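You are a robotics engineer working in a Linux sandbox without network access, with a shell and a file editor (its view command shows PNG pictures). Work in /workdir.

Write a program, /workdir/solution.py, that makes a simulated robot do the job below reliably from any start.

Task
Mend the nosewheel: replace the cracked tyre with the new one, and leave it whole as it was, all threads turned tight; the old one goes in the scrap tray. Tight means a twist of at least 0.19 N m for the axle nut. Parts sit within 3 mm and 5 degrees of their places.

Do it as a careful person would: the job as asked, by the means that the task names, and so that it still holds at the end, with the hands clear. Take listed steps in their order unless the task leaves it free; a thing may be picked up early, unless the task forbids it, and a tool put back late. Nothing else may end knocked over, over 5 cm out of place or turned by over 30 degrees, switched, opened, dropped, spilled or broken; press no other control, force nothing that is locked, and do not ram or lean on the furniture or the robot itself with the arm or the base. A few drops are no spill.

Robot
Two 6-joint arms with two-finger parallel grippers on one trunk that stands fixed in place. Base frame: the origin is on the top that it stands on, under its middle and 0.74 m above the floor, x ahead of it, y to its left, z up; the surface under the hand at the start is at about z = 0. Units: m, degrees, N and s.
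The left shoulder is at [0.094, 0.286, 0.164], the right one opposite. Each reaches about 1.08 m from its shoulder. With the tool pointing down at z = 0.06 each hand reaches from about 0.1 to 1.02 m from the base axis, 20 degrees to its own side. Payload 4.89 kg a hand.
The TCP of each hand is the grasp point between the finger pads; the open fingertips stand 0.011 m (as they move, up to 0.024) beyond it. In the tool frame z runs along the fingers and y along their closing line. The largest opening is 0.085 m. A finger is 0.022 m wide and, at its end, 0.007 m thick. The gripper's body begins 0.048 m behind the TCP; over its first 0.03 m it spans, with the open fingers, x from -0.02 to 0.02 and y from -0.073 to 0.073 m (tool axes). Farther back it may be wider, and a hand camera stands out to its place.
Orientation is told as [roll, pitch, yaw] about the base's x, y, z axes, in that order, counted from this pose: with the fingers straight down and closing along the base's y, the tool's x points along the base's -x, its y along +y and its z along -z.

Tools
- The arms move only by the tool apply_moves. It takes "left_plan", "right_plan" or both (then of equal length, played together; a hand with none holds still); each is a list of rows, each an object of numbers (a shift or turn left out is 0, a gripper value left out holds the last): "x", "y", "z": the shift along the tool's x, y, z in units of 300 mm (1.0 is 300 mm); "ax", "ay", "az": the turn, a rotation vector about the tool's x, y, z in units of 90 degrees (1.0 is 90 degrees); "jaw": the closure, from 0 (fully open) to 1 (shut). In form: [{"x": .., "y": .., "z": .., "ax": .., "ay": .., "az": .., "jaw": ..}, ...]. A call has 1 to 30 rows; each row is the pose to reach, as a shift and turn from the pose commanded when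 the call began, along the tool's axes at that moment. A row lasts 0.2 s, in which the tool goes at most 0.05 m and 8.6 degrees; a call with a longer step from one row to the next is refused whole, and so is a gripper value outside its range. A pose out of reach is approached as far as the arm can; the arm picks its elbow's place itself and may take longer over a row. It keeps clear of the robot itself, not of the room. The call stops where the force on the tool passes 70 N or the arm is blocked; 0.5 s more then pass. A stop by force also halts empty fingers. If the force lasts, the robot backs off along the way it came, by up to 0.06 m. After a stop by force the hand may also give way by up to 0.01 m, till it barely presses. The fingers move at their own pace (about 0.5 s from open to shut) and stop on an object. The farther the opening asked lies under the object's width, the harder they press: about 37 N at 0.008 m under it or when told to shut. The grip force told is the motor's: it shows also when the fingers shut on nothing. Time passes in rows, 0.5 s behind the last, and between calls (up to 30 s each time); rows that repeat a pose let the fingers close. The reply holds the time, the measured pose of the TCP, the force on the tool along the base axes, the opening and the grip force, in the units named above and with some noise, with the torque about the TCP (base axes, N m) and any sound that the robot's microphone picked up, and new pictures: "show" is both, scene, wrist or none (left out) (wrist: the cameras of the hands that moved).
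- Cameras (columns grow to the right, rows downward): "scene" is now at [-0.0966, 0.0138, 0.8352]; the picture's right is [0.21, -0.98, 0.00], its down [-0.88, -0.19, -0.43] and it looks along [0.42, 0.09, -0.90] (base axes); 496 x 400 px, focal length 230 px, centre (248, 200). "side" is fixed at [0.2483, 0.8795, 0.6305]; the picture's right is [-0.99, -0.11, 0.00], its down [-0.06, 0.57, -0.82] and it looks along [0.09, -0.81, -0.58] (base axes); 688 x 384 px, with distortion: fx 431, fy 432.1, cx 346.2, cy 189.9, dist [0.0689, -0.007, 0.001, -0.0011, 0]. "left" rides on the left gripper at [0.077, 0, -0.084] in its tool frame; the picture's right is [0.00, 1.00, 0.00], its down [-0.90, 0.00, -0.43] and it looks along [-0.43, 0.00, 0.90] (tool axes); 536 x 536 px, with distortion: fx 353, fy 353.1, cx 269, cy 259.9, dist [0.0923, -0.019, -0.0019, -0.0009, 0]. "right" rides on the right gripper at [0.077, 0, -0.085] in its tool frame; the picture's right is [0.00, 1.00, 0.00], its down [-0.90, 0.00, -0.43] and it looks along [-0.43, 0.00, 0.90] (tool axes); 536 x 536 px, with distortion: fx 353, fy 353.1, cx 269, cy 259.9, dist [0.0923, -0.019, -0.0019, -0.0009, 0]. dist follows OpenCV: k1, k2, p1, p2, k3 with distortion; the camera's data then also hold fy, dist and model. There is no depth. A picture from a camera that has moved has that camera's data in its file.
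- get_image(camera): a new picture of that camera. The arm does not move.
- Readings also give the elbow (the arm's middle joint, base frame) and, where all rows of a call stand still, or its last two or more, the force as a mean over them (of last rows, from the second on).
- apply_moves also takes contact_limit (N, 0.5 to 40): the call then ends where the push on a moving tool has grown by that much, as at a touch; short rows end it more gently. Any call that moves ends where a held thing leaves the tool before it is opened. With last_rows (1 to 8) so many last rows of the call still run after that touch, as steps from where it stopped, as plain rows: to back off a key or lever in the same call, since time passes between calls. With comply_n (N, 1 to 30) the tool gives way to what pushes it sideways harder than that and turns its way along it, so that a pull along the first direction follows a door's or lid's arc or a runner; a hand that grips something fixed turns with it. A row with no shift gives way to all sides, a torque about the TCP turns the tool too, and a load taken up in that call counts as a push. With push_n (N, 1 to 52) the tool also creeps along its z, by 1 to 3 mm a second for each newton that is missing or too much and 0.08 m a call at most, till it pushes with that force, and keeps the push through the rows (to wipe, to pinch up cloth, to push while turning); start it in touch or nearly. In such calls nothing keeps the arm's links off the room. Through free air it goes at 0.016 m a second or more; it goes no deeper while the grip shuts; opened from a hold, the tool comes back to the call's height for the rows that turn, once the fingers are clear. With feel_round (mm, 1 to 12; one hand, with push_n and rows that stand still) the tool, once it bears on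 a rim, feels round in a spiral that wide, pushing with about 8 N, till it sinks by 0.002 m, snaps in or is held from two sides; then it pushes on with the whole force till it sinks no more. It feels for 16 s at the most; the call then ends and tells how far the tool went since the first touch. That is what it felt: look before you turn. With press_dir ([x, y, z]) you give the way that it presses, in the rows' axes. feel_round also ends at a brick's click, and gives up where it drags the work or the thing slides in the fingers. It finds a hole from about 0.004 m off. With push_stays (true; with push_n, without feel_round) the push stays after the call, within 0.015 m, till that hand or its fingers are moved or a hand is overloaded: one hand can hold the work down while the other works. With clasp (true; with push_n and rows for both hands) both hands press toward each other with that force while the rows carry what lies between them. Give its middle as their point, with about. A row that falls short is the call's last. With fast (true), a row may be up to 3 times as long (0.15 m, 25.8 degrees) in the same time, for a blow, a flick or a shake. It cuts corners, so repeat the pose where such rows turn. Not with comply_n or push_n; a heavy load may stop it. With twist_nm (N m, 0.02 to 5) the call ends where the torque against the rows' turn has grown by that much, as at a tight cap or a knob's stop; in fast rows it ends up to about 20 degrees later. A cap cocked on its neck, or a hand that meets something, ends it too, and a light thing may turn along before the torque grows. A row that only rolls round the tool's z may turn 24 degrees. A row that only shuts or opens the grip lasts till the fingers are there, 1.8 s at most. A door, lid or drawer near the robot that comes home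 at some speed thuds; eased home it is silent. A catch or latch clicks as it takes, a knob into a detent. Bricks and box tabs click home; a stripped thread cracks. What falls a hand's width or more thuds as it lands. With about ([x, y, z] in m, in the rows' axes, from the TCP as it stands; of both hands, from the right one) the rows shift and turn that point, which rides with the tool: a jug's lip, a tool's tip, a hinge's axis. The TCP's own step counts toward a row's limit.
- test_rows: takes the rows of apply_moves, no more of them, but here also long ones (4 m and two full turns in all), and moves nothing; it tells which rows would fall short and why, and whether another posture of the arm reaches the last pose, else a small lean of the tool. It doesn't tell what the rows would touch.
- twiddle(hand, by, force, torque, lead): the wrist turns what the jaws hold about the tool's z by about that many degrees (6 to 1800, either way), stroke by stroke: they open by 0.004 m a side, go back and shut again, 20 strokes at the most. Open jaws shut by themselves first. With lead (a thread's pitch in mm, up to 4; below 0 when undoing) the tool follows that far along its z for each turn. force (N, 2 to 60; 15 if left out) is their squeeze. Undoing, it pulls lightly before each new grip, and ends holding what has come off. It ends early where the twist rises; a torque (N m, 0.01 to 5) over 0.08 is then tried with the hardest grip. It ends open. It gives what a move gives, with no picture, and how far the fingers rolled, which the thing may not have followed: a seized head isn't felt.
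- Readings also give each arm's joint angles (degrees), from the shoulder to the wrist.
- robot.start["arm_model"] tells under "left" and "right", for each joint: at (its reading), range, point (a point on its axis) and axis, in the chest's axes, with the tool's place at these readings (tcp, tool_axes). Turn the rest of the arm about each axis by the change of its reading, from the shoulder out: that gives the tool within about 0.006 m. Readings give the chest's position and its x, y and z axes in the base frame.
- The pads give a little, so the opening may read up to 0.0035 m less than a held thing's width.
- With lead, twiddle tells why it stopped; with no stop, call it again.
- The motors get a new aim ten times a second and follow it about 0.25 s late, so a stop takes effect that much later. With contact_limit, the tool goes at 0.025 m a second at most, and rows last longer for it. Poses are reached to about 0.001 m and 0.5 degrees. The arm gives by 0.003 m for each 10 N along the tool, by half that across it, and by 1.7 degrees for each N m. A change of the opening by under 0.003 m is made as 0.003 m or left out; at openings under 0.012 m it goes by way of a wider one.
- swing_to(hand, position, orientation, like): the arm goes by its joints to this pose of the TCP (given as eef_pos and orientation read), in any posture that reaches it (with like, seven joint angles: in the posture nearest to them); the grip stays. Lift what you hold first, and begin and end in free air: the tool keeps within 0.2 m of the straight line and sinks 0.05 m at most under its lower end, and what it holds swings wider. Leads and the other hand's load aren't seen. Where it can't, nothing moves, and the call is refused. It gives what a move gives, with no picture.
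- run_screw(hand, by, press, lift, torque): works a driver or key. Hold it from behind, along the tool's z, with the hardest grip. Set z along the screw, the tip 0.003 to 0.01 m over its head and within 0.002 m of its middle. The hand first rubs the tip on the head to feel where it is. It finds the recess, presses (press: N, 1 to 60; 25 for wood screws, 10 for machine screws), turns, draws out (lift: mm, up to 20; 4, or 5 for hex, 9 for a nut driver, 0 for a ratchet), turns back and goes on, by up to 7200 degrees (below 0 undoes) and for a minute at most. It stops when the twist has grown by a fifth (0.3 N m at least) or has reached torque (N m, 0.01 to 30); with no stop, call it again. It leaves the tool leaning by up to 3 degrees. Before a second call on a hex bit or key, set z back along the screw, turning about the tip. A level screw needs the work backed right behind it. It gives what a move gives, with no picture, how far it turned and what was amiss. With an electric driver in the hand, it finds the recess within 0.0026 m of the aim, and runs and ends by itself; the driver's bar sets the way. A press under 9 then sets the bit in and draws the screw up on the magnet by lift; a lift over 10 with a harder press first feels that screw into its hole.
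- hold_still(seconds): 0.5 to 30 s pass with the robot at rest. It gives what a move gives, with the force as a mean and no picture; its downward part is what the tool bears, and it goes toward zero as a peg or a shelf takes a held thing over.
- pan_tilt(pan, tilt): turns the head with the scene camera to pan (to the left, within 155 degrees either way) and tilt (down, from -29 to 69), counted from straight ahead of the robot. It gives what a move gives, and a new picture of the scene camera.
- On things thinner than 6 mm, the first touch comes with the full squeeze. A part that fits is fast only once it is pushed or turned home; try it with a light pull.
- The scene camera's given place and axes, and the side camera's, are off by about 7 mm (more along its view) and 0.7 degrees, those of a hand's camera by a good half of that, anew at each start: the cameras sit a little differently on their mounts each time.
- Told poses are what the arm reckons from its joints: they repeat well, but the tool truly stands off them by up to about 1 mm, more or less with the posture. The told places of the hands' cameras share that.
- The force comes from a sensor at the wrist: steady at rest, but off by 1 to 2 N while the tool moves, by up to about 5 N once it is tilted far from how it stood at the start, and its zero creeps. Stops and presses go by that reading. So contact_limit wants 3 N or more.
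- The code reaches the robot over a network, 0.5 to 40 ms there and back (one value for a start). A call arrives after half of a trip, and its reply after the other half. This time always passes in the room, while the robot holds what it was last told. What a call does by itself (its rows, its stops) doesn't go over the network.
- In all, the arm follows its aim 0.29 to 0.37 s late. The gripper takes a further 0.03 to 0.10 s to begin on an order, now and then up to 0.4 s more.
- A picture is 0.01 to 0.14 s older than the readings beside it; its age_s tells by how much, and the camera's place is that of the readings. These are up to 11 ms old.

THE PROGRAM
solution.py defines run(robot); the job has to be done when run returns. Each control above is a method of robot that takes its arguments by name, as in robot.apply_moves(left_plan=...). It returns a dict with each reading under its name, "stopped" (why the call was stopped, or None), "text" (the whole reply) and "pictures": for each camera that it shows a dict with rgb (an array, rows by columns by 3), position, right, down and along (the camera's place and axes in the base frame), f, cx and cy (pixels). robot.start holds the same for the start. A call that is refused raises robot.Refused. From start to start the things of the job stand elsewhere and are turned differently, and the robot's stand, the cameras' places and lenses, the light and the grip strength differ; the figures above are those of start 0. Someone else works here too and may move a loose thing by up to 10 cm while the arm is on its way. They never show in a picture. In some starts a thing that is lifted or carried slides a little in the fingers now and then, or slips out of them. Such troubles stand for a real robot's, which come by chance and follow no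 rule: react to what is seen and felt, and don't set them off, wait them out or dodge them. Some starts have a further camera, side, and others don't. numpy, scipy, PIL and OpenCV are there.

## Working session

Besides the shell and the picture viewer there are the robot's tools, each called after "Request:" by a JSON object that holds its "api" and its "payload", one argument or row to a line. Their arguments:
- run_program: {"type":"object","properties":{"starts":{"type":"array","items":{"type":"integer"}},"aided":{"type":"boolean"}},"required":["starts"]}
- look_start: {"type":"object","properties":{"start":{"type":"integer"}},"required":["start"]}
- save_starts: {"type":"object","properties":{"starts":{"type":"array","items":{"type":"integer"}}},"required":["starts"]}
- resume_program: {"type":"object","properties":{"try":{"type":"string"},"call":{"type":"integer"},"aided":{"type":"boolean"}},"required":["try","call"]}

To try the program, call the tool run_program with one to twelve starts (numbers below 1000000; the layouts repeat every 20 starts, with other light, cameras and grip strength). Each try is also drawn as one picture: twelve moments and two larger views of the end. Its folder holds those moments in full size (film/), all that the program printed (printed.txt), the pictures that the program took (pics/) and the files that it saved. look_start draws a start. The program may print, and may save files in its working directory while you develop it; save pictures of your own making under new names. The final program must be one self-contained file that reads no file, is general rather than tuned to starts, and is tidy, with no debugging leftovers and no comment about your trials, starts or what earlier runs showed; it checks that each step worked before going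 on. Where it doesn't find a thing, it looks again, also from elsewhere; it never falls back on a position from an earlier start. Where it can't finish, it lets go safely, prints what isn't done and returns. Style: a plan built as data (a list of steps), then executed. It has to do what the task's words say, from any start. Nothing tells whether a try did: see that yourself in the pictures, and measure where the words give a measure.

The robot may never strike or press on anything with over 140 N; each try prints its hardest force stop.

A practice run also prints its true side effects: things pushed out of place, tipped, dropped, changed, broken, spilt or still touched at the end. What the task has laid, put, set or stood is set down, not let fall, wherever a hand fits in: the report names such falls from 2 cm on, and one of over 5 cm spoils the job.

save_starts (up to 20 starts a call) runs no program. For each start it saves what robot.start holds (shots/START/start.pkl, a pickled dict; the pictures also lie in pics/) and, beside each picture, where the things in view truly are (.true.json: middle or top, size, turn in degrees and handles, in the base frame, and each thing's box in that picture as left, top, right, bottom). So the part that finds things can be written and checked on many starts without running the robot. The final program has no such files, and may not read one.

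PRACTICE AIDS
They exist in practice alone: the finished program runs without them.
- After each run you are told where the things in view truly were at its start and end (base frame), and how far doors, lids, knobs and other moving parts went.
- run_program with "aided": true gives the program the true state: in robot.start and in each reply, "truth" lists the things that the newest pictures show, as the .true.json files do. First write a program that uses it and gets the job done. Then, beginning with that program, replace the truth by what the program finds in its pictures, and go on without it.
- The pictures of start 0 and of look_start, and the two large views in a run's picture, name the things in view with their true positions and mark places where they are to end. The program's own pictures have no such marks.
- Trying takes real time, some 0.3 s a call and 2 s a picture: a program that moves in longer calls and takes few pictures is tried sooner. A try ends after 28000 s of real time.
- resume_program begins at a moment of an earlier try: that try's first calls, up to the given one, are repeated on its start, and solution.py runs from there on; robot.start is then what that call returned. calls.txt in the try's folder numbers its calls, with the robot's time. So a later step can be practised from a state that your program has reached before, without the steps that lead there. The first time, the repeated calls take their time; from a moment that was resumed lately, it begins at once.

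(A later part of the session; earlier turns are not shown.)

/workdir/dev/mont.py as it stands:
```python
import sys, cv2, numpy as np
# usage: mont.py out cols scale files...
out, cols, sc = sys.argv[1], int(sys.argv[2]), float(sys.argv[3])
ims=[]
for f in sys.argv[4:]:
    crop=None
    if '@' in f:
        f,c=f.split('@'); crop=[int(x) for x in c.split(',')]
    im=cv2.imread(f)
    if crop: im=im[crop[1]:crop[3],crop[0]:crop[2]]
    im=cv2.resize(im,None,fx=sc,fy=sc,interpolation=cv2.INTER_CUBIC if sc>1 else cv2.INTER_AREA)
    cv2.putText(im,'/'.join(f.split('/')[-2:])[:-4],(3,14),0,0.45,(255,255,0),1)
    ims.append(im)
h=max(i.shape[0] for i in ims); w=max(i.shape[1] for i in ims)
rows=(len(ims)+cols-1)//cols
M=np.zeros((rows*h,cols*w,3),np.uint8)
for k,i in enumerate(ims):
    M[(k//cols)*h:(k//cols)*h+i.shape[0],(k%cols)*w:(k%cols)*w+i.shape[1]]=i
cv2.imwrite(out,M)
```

```bash
cd /workdir; cp solution.py /tmp/solution_023.py; for s in 40 59; do echo "=== $s"; grep -n "no room" runs/022_start$s/log.txt | head -1; n=$(grep -n "no room" runs/022_start$s/log.txt | head -1 | cut -d: -f1); sed -n "$((n-32)),$((n))p" runs/022_start$s/log.txt | cut -c1-230; done
```

```text
=== 40
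665:!lay_aside there is no room for the cap
>foot_on_axle  cap
>feel_top  cap
   #459 r t673.9 p[240.0 179.5 170.4] o[0.0 -0.2 76.1] F[0.6 0.2 -0.1] Mz0.02 w0.0 g32   
   #460 r t675.4 p[239.9 179.8 152.9] o[0.0 -0.1 76.1] F[0.4 0.1 0.4] Mz0.02 w0.0 g32 conta=5  
   #461 r t679.2 p[239.9 179.6 137.9] o[0.0 -0.1 76.1] F[0.3 -0.1 2.0] Mz0.02 w0.0 g32 conta=3  
   #462 r t680.4 p[239.8 179.5 162.1] o[0.0 -0.1 76.1] F[0.1 0.4 -0.6] Mz-0.01 w0.0 g32   
   #463 r t681.2 p[239.7 179.4 170.6] o[0.0 -0.2 76.1] F[0.1 0.2 -0.4] Mz-0.01 w0.0 g32   
<feel_top -0.0071
>pick_up  cap
>locate  cap
>examine  cap [276.1 203.9]
   #465 r t682.6 p[296.7 277.7 169.7] o[0.0 0.2 74.4] F[0.0 -0.4 -0.4] Mz0.0 w0.0 g32   
   #466 PIC 28 tyre[240 179 57]t0 outer rim[240 180 70]t0 axle nut[240 180 99]t0 axle cap[450 165 8]t163 cracked tyre[269 -171 18]t0
   #468 r t684.3 p[274.8 200.9 300.0] o[0.0 0.1 74.4] F[-0.2 0.2 -0.3] Mz0.0 w0.0 g32   
   #469 PIC 29 tyre[240 179 57]t0 outer rim[240 180 70]t0 axle nut[240 180 99]t0 axle cap[450 165 8]t163 cracked tyre[269 -171 18]t0
>examine  cap [453.6 166.9]
   #471 r t686.5 p[473.1 241.7 169.7] o[-0.1 0.2 75.4] F[-0.1 -0.1 -0.3] Mz0.01 w0.0 g32   
   #472 PIC 30 tyre[240 179 57]t0 outer rim[240 180 70]t0 axle nut[240 180 99]t0 axle cap[450 165 8]t163 cracked tyre[269 -171 18]t0
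>find_lie  cap [449.6 165.9]
<find_lie ([449.2 165.8],down,None)
<examine (,([449.2 165.8],down,None))
<locate (,([449.2 165.8],down,None))
>free_grips   cap [449.2 165.8] (75.4174,60.4174,90.4174,45.4174)
<free_grips {'yaws': [np.float64(75.41740354580503), np.float64(60.41740354580504), np.float64(90.41740354580503), np.float64(45.41740354580504), np.float64(105.41740354580503), np.float64(30.417403545805037), np.float64(120.41740
>seize  cap [449.2 165.8] 0.0000
   #474 r t688.8 p[443.7 160.3 170.0] o[0.3 -23.9 45.4] F[0.0 1.3 -0.3] Mz-0.06 w34.8 g0   
   #475 r t693.4 p[443.3 160.9 71.3] o[0.3 -23.8 45.4] F[-0.1 0.9 0.6] Mz-0.02 w34.8 g0 conta=7  
   #476 r t695.8 p[443.4 161.2 27.4] o[0.3 -23.8 45.5] F[-0.7 0.8 0.5] Mz-0.05 w34.8 g0 conta=7  
   #477 r t696.8 p[443.3 161.1 27.4] o[0.1 -24.3 45.5] F[-0.2 0.6 1.0] Mz-0.04 w20.0 g40   
   #478 r t698.0 p[443.1 160.7 52.4] o[0.1 -24.2 45.5] F[-0.5 1.0 -1.0] Mz-0.07 w20.0 g40   
   #479 r t699.2 p[443.5 159.9 170.4] o[0.1 -24.2 45.5] F[-0.5 0.8 -0.6] Mz-0.06 w20.0 g39   
>lay_aside 
!lay_aside there is no room for the cap
=== 59
181:!lay_aside there is no room for the nut
   #125 r t180.5 p[267.0 193.6 169.8] o[0.0 -0.1 -133.0] F[-0.3 -0.1 0.0] Mz0.01 w42.1 g0   
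>remove  nut
>fetch  nut
>foot_on_axle  nut
>feel_top  nut
   #127 r t181.8 p[190.7 229.6 169.8] o[0.1 0.0 -128.2] F[0.4 -0.4 0.2] Mz-0.02 w12.0 g0   
   #128 r t183.9 p[190.7 229.5 136.2] o[0.0 0.0 -128.2] F[0.2 0.4 0.6] Mz0.02 w12.0 g0 conta=5  
   #129 r t187.9 p[191.0 228.9 119.3] o[0.0 0.0 -128.2] F[0.3 -0.2 0.3] Mz0.0 w12.0 g0 conta=3  
   #130 r t189.2 p[190.9 228.9 144.6] o[0.0 0.0 -128.2] F[0.1 -0.2 0.0] Mz-0.03 w12.0 g0   
   #131 r t190.1 p[191.0 229.5 170.1] o[0.0 0.0 -128.2] F[0.5 -0.2 -0.4] Mz-0.01 w12.0 g0   
<feel_top -0.0084
>pick_up  nut
>locate  nut
>examine  nut [267.1 193.6]
   #133 r t191.6 p[212.2 139.7 169.7] o[-0.1 0.0 -135.5] F[-0.2 0.3 0.0] Mz0.02 w12.0 g0   
   #134 PIC 8 tyre[286 350 14]t0 outer rim[190 230 71]t0 axle spacer[190 230 89]t0 axle nut[279 188 14]t90 axle cap[305 246 8]t0 cracked tyre[190 230 57]t0 scrap tray[220 -120 15]t0
   #136 r t192.8 p[225.9 133.9 169.5] o[-0.1 0.0 -137.0] F[-0.3 -0.2 0.3] Mz0.0 w12.0 g0   
   #137 PIC 9 tyre[286 350 14]t0 outer rim[190 230 71]t0 axle spacer[190 230 89]t0 axle nut[279 188 14]t90 axle cap[305 246 8]t0 cracked tyre[190 230 57]t0 scrap tray[220 -120 15]t0
>find_lie  nut [280.8 187.5]
<find_lie ([280.7 187.5],aside,335.5563)
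<examine (,([280.7 187.5],aside,335.5563))
<locate (,([280.7 187.5],aside,335.5563))
>free_grips   nut [280.7 187.5] (515.5563,335.5563)
<free_grips {'yaws': [np.float64(515.5562515258789), np.float64(335.5562515258789)], 'out': 0.0}
>seize  nut [280.7 187.5] 0.0000
   #139 r t196.1 p[288.6 184.0 169.7] o[0.0 -24.2 155.8] F[-0.5 -0.6 -0.7] Mz-0.04 w43.2 g0   
   #140 r t200.8 p[288.8 184.3 71.6] o[0.0 -24.2 155.8] F[-0.3 -0.4 0.1] Mz-0.01 w43.2 g0 conta=7  
   #141 r t203.1 p[288.0 183.8 32.2] o[0.1 -24.2 155.8] F[0.0 -0.4 -0.3] Mz-0.01 w43.2 g0 conta=7  
   #142 r t204.2 p[288.0 183.8 32.1] o[0.1 -24.2 155.8] F[-0.1 -0.3 -0.3] Mz-0.01 w26.5 g38   
   #143 r t205.4 p[287.8 183.9 57.2] o[0.0 -24.2 155.8] F[-0.2 -0.5 -1.2] Mz-0.03 w26.5 g38   
   #144 r t206.7 p[288.3 183.9 170.0] o[0.1 -24.2 155.8] F[-0.4 -0.9 -0.9] Mz-0.06 w26.5 g38   
>lay_aside 
!lay_aside there is no room for the nut
```

```bash
cd /workdir; cat dev/tl.py; cat dev/ed.py; grep -n -B14 -A30 "held thing left" runs/023_start1000/log.txt | cut -c1-170 | head -80
```

```text
import sys,pickle,glob; sys.path.insert(0,'dev')
exec(open('src/a_head.py').read()+open('src/b_vision.py').read())
P={p.name:p for p in (CAP,NUT,SPACER,RIM)}
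for f in sorted(glob.glob('runs/021_*/drop*.pkl'), key=lambda f:f[-5]):
    d=pickle.load(open(f,'rb')); t=[t for t in d['truth'] if d['part'] in t['name']]
    if not t or t[0]['centre'][2]>0.05: continue
    t=t[0]; v=View(d['pic'],d['corr']); p=P[d['part']]; c=np.array(t['centre'][:2])
    s=find_part(v,p,c,0.16)
    if not s or apart(s[0],c)>0.01: print(f[9:16],p.name,t['tilt'],'NOT SPOTTED',len(s)); s=[c]
    L=find_lie(v,p,s[0])
    print(f[9:16],p.name,t['tilt'],t['yaw'],L.facing,L.top and round(L.top),np.round((L.place-c)*1e3,1),'n',len(s),'free',[sum(fingers_fit(v,p,L.place+o*unit(y),y) for y in range(0,360,15)) for o in (0,.006)])
H='src/a_head.py'; V='src/b_vision.py'; A='src/c_arm.py'; J='src/d_job.py'
def sub(path, old, new):
    s=open(path).read()
    assert s.count(old)==1, (path, old, s.count(old))
    open(path,'w').write(s.replace(old,new))
def cut(path, start, end, new):
    """replace from start up to (not including) end"""
    s=open(path).read()
    assert s.count(start)==1, (path, start, s.count(start))
    i=s.index(start); j=len(s) if end is None else s.index(end, i+1)
    open(path,'w').write(s[:i]+new+s[j:])
130->regrip_nut  -99.0917 0.0993
131-   #111 r t163.3 p[239.7 179.8 124.1] o[0.1 -0.1 -138.9] F[-0.1 -0.6 -0.9] Mz0.03 w36.0 g0   
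132-   #112 r t164.2 p[239.6 179.8 124.1] o[0.1 -0.2 -138.9] F[0.0 -0.7 -0.8] Mz0.03 w36.0 g0   
133-   #113 r t167.8 p[240.4 180.3 124.0] o[0.0 0.0 -99.1] F[-0.1 -0.7 -0.6] Mz0.03 w36.0 g0   
134-   #114 r t168.9 p[240.0 180.3 124.0] o[-0.2 0.0 -99.1] F[-2.7 0.0 -0.1] Mz0.02 w26.6 g42   
135-   #115 r t172.6 p[240.1 179.8 124.8] o[-0.1 0.1 -139.0] F[0.1 -0.2 -0.2] Mz0.0 w26.6 g42   
136-   #116 r t173.7 p[240.1 179.8 124.8] o[-0.1 0.1 -139.0] F[-0.1 -0.2 -0.1] Mz0.01 w26.6 g42   
137-   #117 r t174.5 p[240.1 179.9 127.5] o[0.0 0.1 -139.0] F[0.3 -0.3 -1.2] Mz0.01 w26.6 g42   
138-   #118 r t175.6 p[240.1 179.9 127.4] o[0.0 0.1 -139.0] F[0.1 -0.4 -1.2] Mz0.0 w26.6 g42   
139-   #119 r t177.3 p[240.2 179.7 145.8] o[-0.1 0.1 -139.0] F[0.3 -0.4 -1.0] Mz0.0 w26.6 g42   
140-   #120 r t178.9 p[239.8 179.5 170.1] o[-0.1 0.1 -139.0] F[0.1 -0.7 -1.2] Mz0.02 w26.6 g42 conta=15  
141->lay_aside 
142-   #122 r t180.4 p[304.9 275.2 169.9] o[0.0 0.1 -134.9] F[0.1 -0.9 -0.7] Mz0.01 w26.6 g42   
143->set_down  0.0000
144:   #123 r t184.2 p[305.0 275.1 88.0] o[0.0 0.1 -134.9] F[0.4 -0.7 0.1] Mz0.02 w0.0 g32 conta=6 STOP  the held thing left the tool; the commanded  
145:!set_down stopped in row 17 (right hand): the held thing left the tool; the commanded pose is now the measured one
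146:!lay_aside stopped in row 17 (right hand): the held thing left the tool; the commanded pose is now the measured one
147:!remove stopped in row 17 (right hand): the held thing left the tool; the commanded pose is now the measured one
148->free_hand 
149-   #124 r t185.5 p[304.9 275.1 87.9] o[0.0 0.1 -134.9] F[0.4 -0.8 0.1] Mz0.02 w42.8 g0   
150-   #125 r t186.8 p[304.7 275.0 112.7] o[0.0 0.1 -134.9] F[-0.3 -0.3 -1.1] Mz0.02 w42.8 g0   
151-   #126 r t187.8 p[304.5 274.7 170.0] o[0.0 0.1 -134.9] F[0.0 -0.3 -1.1] Mz0.0 w42.8 g0   
152->remove  nut
153->fetch  nut
154->foot_on_axle  nut
155->feel_top  nut
156-   #128 r t189.4 p[240.0 179.4 170.5] o[0.0 0.2 -134.5] F[0.7 -0.6 -0.1] Mz0.01 w11.9 g0   
157-   #129 r t191.4 p[240.2 179.5 135.4] o[0.0 0.1 -134.0] F[-0.1 -0.6 0.1] Mz0.01 w11.9 g0 conta=5  
158-   #130 r t195.3 p[240.1 179.9 119.5] o[0.0 0.1 -134.0] F[0.4 -0.6 -0.2] Mz0.03 w11.9 g0 conta=3  
159-   #131 r t196.6 p[240.6 180.0 144.6] o[0.0 0.1 -134.0] F[-0.3 -0.5 -0.7] Mz0.02 w11.9 g0   
160-   #132 r t197.5 p[240.2 179.8 170.4] o[0.0 0.2 -134.0] F[0.4 -0.5 -0.6] Mz0.01 w11.9 g0   
161-<feel_top -0.0083
162->pick_up  nut
163->locate  nut
164->examine  nut [305.0 275.1]
165-   #134 r t198.6 p[250.8 220.7 170.0] o[0.0 0.1 -135.0] F[-0.5 -1.1 -0.2] Mz0.02 w11.9 g0   
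166-   #135 PIC 8
167->find_lie  nut [309.0 271.1]
168-<find_lie ([309.2 271.1],up,None)
169-<examine (,([309.2 271.1],up,None))
170-<locate (,([309.2 271.1],up,None))
171->free_grips   nut [309.2 271.1] (224.6594,209.6594,194.6594,179.6594)
172-<free_grips {'yaws': [np.float64(224.65938071147377), np.float64(209.65938071147377), np.float64(194.65938071147377), np.float64(179.65938071147377), np.float64(164.6
173->seize  nut [309.2 271.1] 0.0000
174-   #137 r t200.0 p[309.7 271.2 170.3] o[0.0 0.1 -135.4] F[0.2 -0.7 0.1] Mz0.02 w42.8 g0   
175-   #138 r t204.7 p[309.0 271.1 70.3] o[0.0 0.1 -135.4] F[0.2 -0.4 -0.1] Mz0.02 w42.8 g0 conta=7  
176-   #139 r t207.2 p[309.0 271.4 25.0] o[0.0 0.1 -135.4] F[0.0 -0.3 0.3] Mz0.01 w42.8 g0 conta=7  
177-   #140 r t208.2 p[309.0 271.4 25.1] o[0.0 0.1 -135.4] F[0.2 -0.4 0.4] Mz0.02 w25.9 g42   
```

```bash
cd /workdir; for s in 42 48 58 44 46 51; do echo "=== $s"; grep -E "PIC|^<find_lie|^!|DROP" runs/022_start$s/log.txt | grep -B0 -A7 "=== DROP" | tail -9 | cut -c1-250; done
```

```text
=== 42
=== DROP cap
!lay_aside DROP
!remove DROP
   #56 PIC 8 tyre[156 201 14]t0 outer rim[240 -20 70]t0 axle nut[240 -20 99]t0 axle cap[267 -17 81]t0 cracked tyre[240 -20 57]t0 scrap tray[270 -370 15]t0
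<find_lie ([266.9 -17.1],unclear,None)
   #59 PIC 9 tyre[156 201 14]t0 outer rim[240 -20 70]t0 axle nut[240 -20 99]t0 axle cap[267 -17 81]t0 cracked tyre[240 -20 57]t0
   #62 PIC 10 tyre[156 201 14]t0 outer rim[240 -20 70]t0 axle nut[240 -20 99]t0 axle cap[267 -17 81]t0 cracked tyre[240 -20 57]t0 scrap tray[270 -370 15]t0
   #66 PIC 11 tyre[156 201 14]t0 outer rim[240 -20 70]t0 axle nut[240 -20 99]t0 axle cap[267 -17 81]t0 cracked tyre[240 -20 57]t0
=== 48
=== DROP nut
!lay_aside DROP
!remove DROP
   #134 PIC 8 tyre[276 341 14]t0 outer rim[240 180 71]t0 axle spacer[240 180 89]t0 axle nut[225 138 21]t46 axle cap[336 246 8]t0 cracked tyre[240 180 57]t0 scrap tray[270 -170 15]t0
   #137 PIC 9 tyre[276 341 14]t0 outer rim[240 180 71]t0 axle spacer[240 180 89]t0 axle nut[225 138 21]t46 axle cap[336 246 8]t0 cracked tyre[240 180 57]t0 scrap tray[270 -170 15]t0
   #141 PIC 10 tyre[276 341 14]t0 outer rim[240 180 71]t0 axle spacer[240 180 89]t0 axle nut[225 138 21]t46 axle cap[336 246 8]t0 cracked tyre[240 180 57]t0 scrap tray[270 -170 15]t0
   #144 PIC 11 tyre[276 341 14]t0 outer rim[240 180 71]t0 axle spacer[240 180 89]t0 axle nut[225 138 21]t46 axle cap[336 246 8]t0 cracked tyre[240 180 57]t0 scrap tray[270 -170 15]t0
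   #147 PIC 12 tyre[276 341 14]t0 outer rim[240 180 71]t0 axle spacer[240 180 89]t0 axle nut[225 138 21]t46 axle cap[336 246 8]t0 cracked tyre[240 180 57]t0
=== 58
<find_lie ([269.7 165.3],up,None)
=== DROP spacer
!thread_on DROP
!fit DROP
   #329 PIC 20 tyre[190 81 57]t0 outer rim[190 80 71]t0 axle spacer[406 246 5]t180 axle nut[286 15 5]t0 axle cap[299 115 8]t0 cracked tyre[225 -270 18]t0 scrap tray[224 -271 15]t0
   #332 PIC 21 tyre[190 81 57]t0 outer rim[190 80 71]t0 axle spacer[406 246 5]t180 axle nut[286 15 5]t0 axle cap[299 115 8]t0 cracked tyre[225 -270 18]t0
   #335 PIC 22 tyre[190 81 57]t0 outer rim[190 80 71]t0 axle spacer[406 246 5]t180 axle nut[286 15 5]t0 axle cap[299 115 8]t0 cracked tyre[225 -270 18]t0 scrap tray[224 -271 15]t0
   #338 PIC 23 tyre[190 81 57]t0 outer rim[190 80 71]t0 axle spacer[406 246 5]t180 axle nut[286 15 5]t0 axle cap[299 115 8]t0 cracked tyre[225 -270 18]t0 scrap tray[224 -271 15]t0
   #341 PIC 24 tyre[190 81 57]t0 outer rim[190 80 71]t0 axle spacer[406 246 5]t180 axle nut[286 15 5]t0 axle cap[299 115 8]t0 cracked tyre[225 -270 18]t0
=== 44
=== DROP nut
!lay_aside DROP
!remove DROP
   #134 PIC 8 tyre[292 189 14]t0 outer rim[190 130 71]t0 axle spacer[190 130 89]t0 axle nut[248 102 14]t90 axle cap[190 245 8]t0 cracked tyre[190 130 57]t0 scrap tray[220 -220 15]t0
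   #137 PIC 9 tyre[292 189 14]t0 outer rim[190 130 71]t0 axle spacer[190 130 89]t0 axle nut[248 102 14]t90 axle cap[190 245 8]t0 cracked tyre[190 130 57]t0 scrap tray[220 -220 15]t0
<find_lie ([247.9 101.6],aside,326.3099)
!seize there is no clear way to go
!pick_up there is no clear way to go
=== 46
--
=== DROP nut
!thread_on DROP
!fit DROP
   #334 PIC 22 tyre[240 181 57]t0 outer rim[240 180 71]t0 axle spacer[240 180 89]t180 axle nut[432 90 14]t90 axle cap[355 185 8]t0 cracked tyre[271 -170 18]t0 scrap tray[270 -170 15]t0
   #337 PIC 23 tyre[240 181 57]t0 outer rim[240 180 71]t0 axle spacer[240 180 89]t180 axle nut[432 90 14]t90 axle cap[355 185 8]t0 cracked tyre[271 -170 18]t0 scrap tray[270 -170 15]t0
   #340 PIC 24 tyre[240 181 57]t0 outer rim[240 180 71]t0 axle nut[432 90 14]t90 axle cap[355 185 8]t0 cracked tyre[271 -170 18]t0 scrap tray[270 -170 15]t0
<find_lie ([432.8 89.9],aside,57.9941)
!seize there is no clear way to go
=== 51
<find_lie ([147.9 172.0],up,None)
=== DROP nut
!lay_aside DROP
!remove DROP
   #158 PIC 10
<find_lie ([299.7 79.9],up,None)
!seize there is no clear way to go
!pick_up there is no clear way to go
!fetch there is no clear way to go
```

View /workdir/runs/023_start1005/film.png

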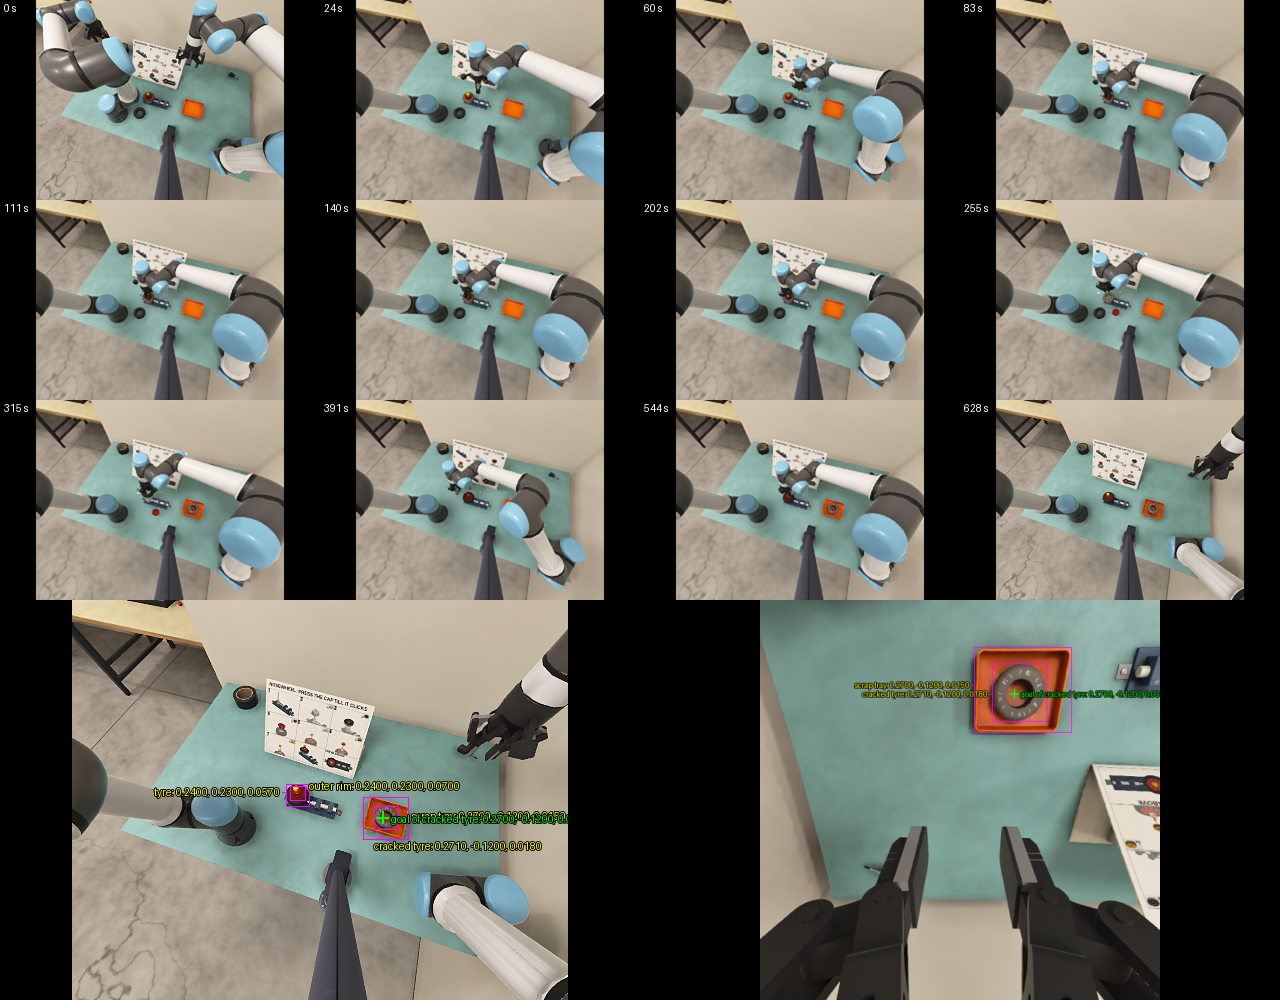

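```bash
cd /workdir; ls runs/022_start58/pics | head -60 | tr '\n' ' '; grep -n -A30 "=== DROP spacer" runs/022_start58/log.txt | cut -c1-130; grep -n "find_leaflet" runs/022_start58/log.txt | cut -c1-150
```

```text
000_left.json 000_left.png 000_right.json 000_right.png 000_scene.json 000_scene.png 000_side.json 000_side.png 013_right.json 013_right.png 016_right.json 016_right.png 020_right.json 020_right.png 023_right.json 023_right.png 027_right.json 027_right.png 030_right.json 030_right.png 034_right.json 034_right.png 193_right.json 193_right.png 201_right.json 201_right.png 232_right.json 232_right.png 243_right.json 243_right.png 246_right.json 246_right.png 255_right.json 255_right.png 269_right.json 269_right.png 272_right.json 272_right.png 290_right.json 290_right.png 293_right.json 293_right.png 319_right.json 319_right.png 347_right.json 347_right.png 370_right.json 370_right.png 373_right.json 373_right.png 376_right.json 376_right.png 379_right.json 379_right.png 382_right.json 382_right.png 385_right.json 385_right.png 388_right.json 388_right.png 421:=== DROP spacer
422-   #318 r t432.1 p[226.6 119.7 169.5] o[0.0 -0.2 -2.3] F[0.1 -0.3 -0.3] Mz0.01 w22.3 g0   heard: thud
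423-   #319 r t433.1 p[226.6 119.7 169.5] o[0.0 -0.2 -2.3] F[0.1 -0.5 -0.4] Mz0.01 w0.0 g30   
424-!thread_on DROP
425-!fit DROP
426->free_hand 
427-   #320 r t434.3 p[226.6 119.7 169.4] o[0.0 -0.2 -2.3] F[0.0 -0.2 -0.4] Mz0.01 w34.1 g0   
428->fit  spacer
429->fetch  spacer
430->foot_on_axle  spacer
431->feel_top  spacer
432-   #322 r t435.6 p[190.0 80.2 170.2] o[0.1 -0.2 0.5] F[0.3 -0.1 0.0] Mz-0.01 w12.1 g0   
433-   #323 r t438.0 p[190.1 80.4 125.6] o[0.1 -0.2 0.5] F[-0.1 -0.5 0.5] Mz0.02 w12.1 g0 conta=5  
434-   #324 r t441.8 p[190.3 80.2 110.0] o[0.1 -0.2 0.5] F[0.0 -0.8 0.3] Mz0.04 w12.1 g0 conta=3  
435-   #325 r t443.1 p[190.3 80.2 134.5] o[0.1 -0.2 0.5] F[-0.1 -0.8 -0.7] Mz0.0 w12.1 g0   
436-   #326 r t443.9 p[190.4 80.2 170.2] o[0.2 -0.2 0.5] F[-0.4 -0.9 -1.0] Mz0.0 w12.1 g0   
437-<feel_top -0.0079
438->pick_up  spacer
439->locate  spacer
440->examine  spacer [226.6 119.7]
441-   #328 r t445.4 p[304.3 118.8 170.2] o[-0.1 0.1 -0.6] F[-0.4 -1.1 -0.2] Mz0.02 w12.1 g0   
442-   #329 PIC 20 tyre[190 81 57]t0 outer rim[190 80 71]t0 axle spacer[406 246 5]t180 axle nut[286 15 5]t0 axle cap[299 115 8]t0 
443-   #331 r t447.1 p[223.6 119.9 299.7] o[-0.1 0.0 -0.6] F[0.1 -0.4 -0.6] Mz0.01 w12.1 g0   
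444-   #332 PIC 21 tyre[190 81 57]t0 outer rim[190 80 71]t0 axle spacer[406 246 5]t180 axle nut[286 15 5]t0 axle cap[299 115 8]t0 
445->examine  spacer [191.1 -92.3]
446-   #334 r t449.4 p[268.2 -91.5 170.1] o[-0.1 -0.2 0.9] F[-0.3 0.2 -0.7] Mz-0.01 w12.1 g0   
447-   #335 PIC 22 tyre[190 81 57]t0 outer rim[190 80 71]t0 axle spacer[406 246 5]t180 axle nut[286 15 5]t0 axle cap[299 115 8]t0 
448-   #337 r t451.8 p[299.9 -220.1 440.3] o[-0.1 -0.2 0.0] F[-0.3 -0.3 -0.2] Mz0.0 w12.1 g0   
449-   #338 PIC 23 tyre[190 81 57]t0 outer rim[190 80 71]t0 axle spacer[406 246 5]t180 axle nut[286 15 5]t0 axle cap[299 115 8]t0 
450-   #340 r t454.5 p[270.0 0.0 439.5] o[-0.2 -0.2 0.0] F[0.3 -1.1 0.1] Mz0.0 w12.1 g0   
451-   #341 PIC 24 tyre[190 81 57]t0 outer rim[190 80 71]t0 axle spacer[406 246 5]t180 axle nut[286 15 5]t0 axle cap[299 115 8]t0 
21:>find_leaflet (,,)
22:<find_leaflet ([380.0 137.0],-19.0000)
```

```bash
cd /workdir; python3 dev/mont.py m1.png 3 0.8 runs/022_start58/pics/{347,370,373,376,379,382}_right.png; ls runs/022_start58/pics | sed -n 60,80p | tr '\n' ' '
```

```text
388_right.png 391_right.json 391_right.png 394_right.json 394_right.png 398_right.json 398_right.png 402_right.json 402_right.png 405_right.json 405_right.png 406_scene.json 406_scene.png 440_right.json 440_right.png 517_right.json 517_right.png 520_right.json 520_right.png 524_right.json 524_right.png 
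```

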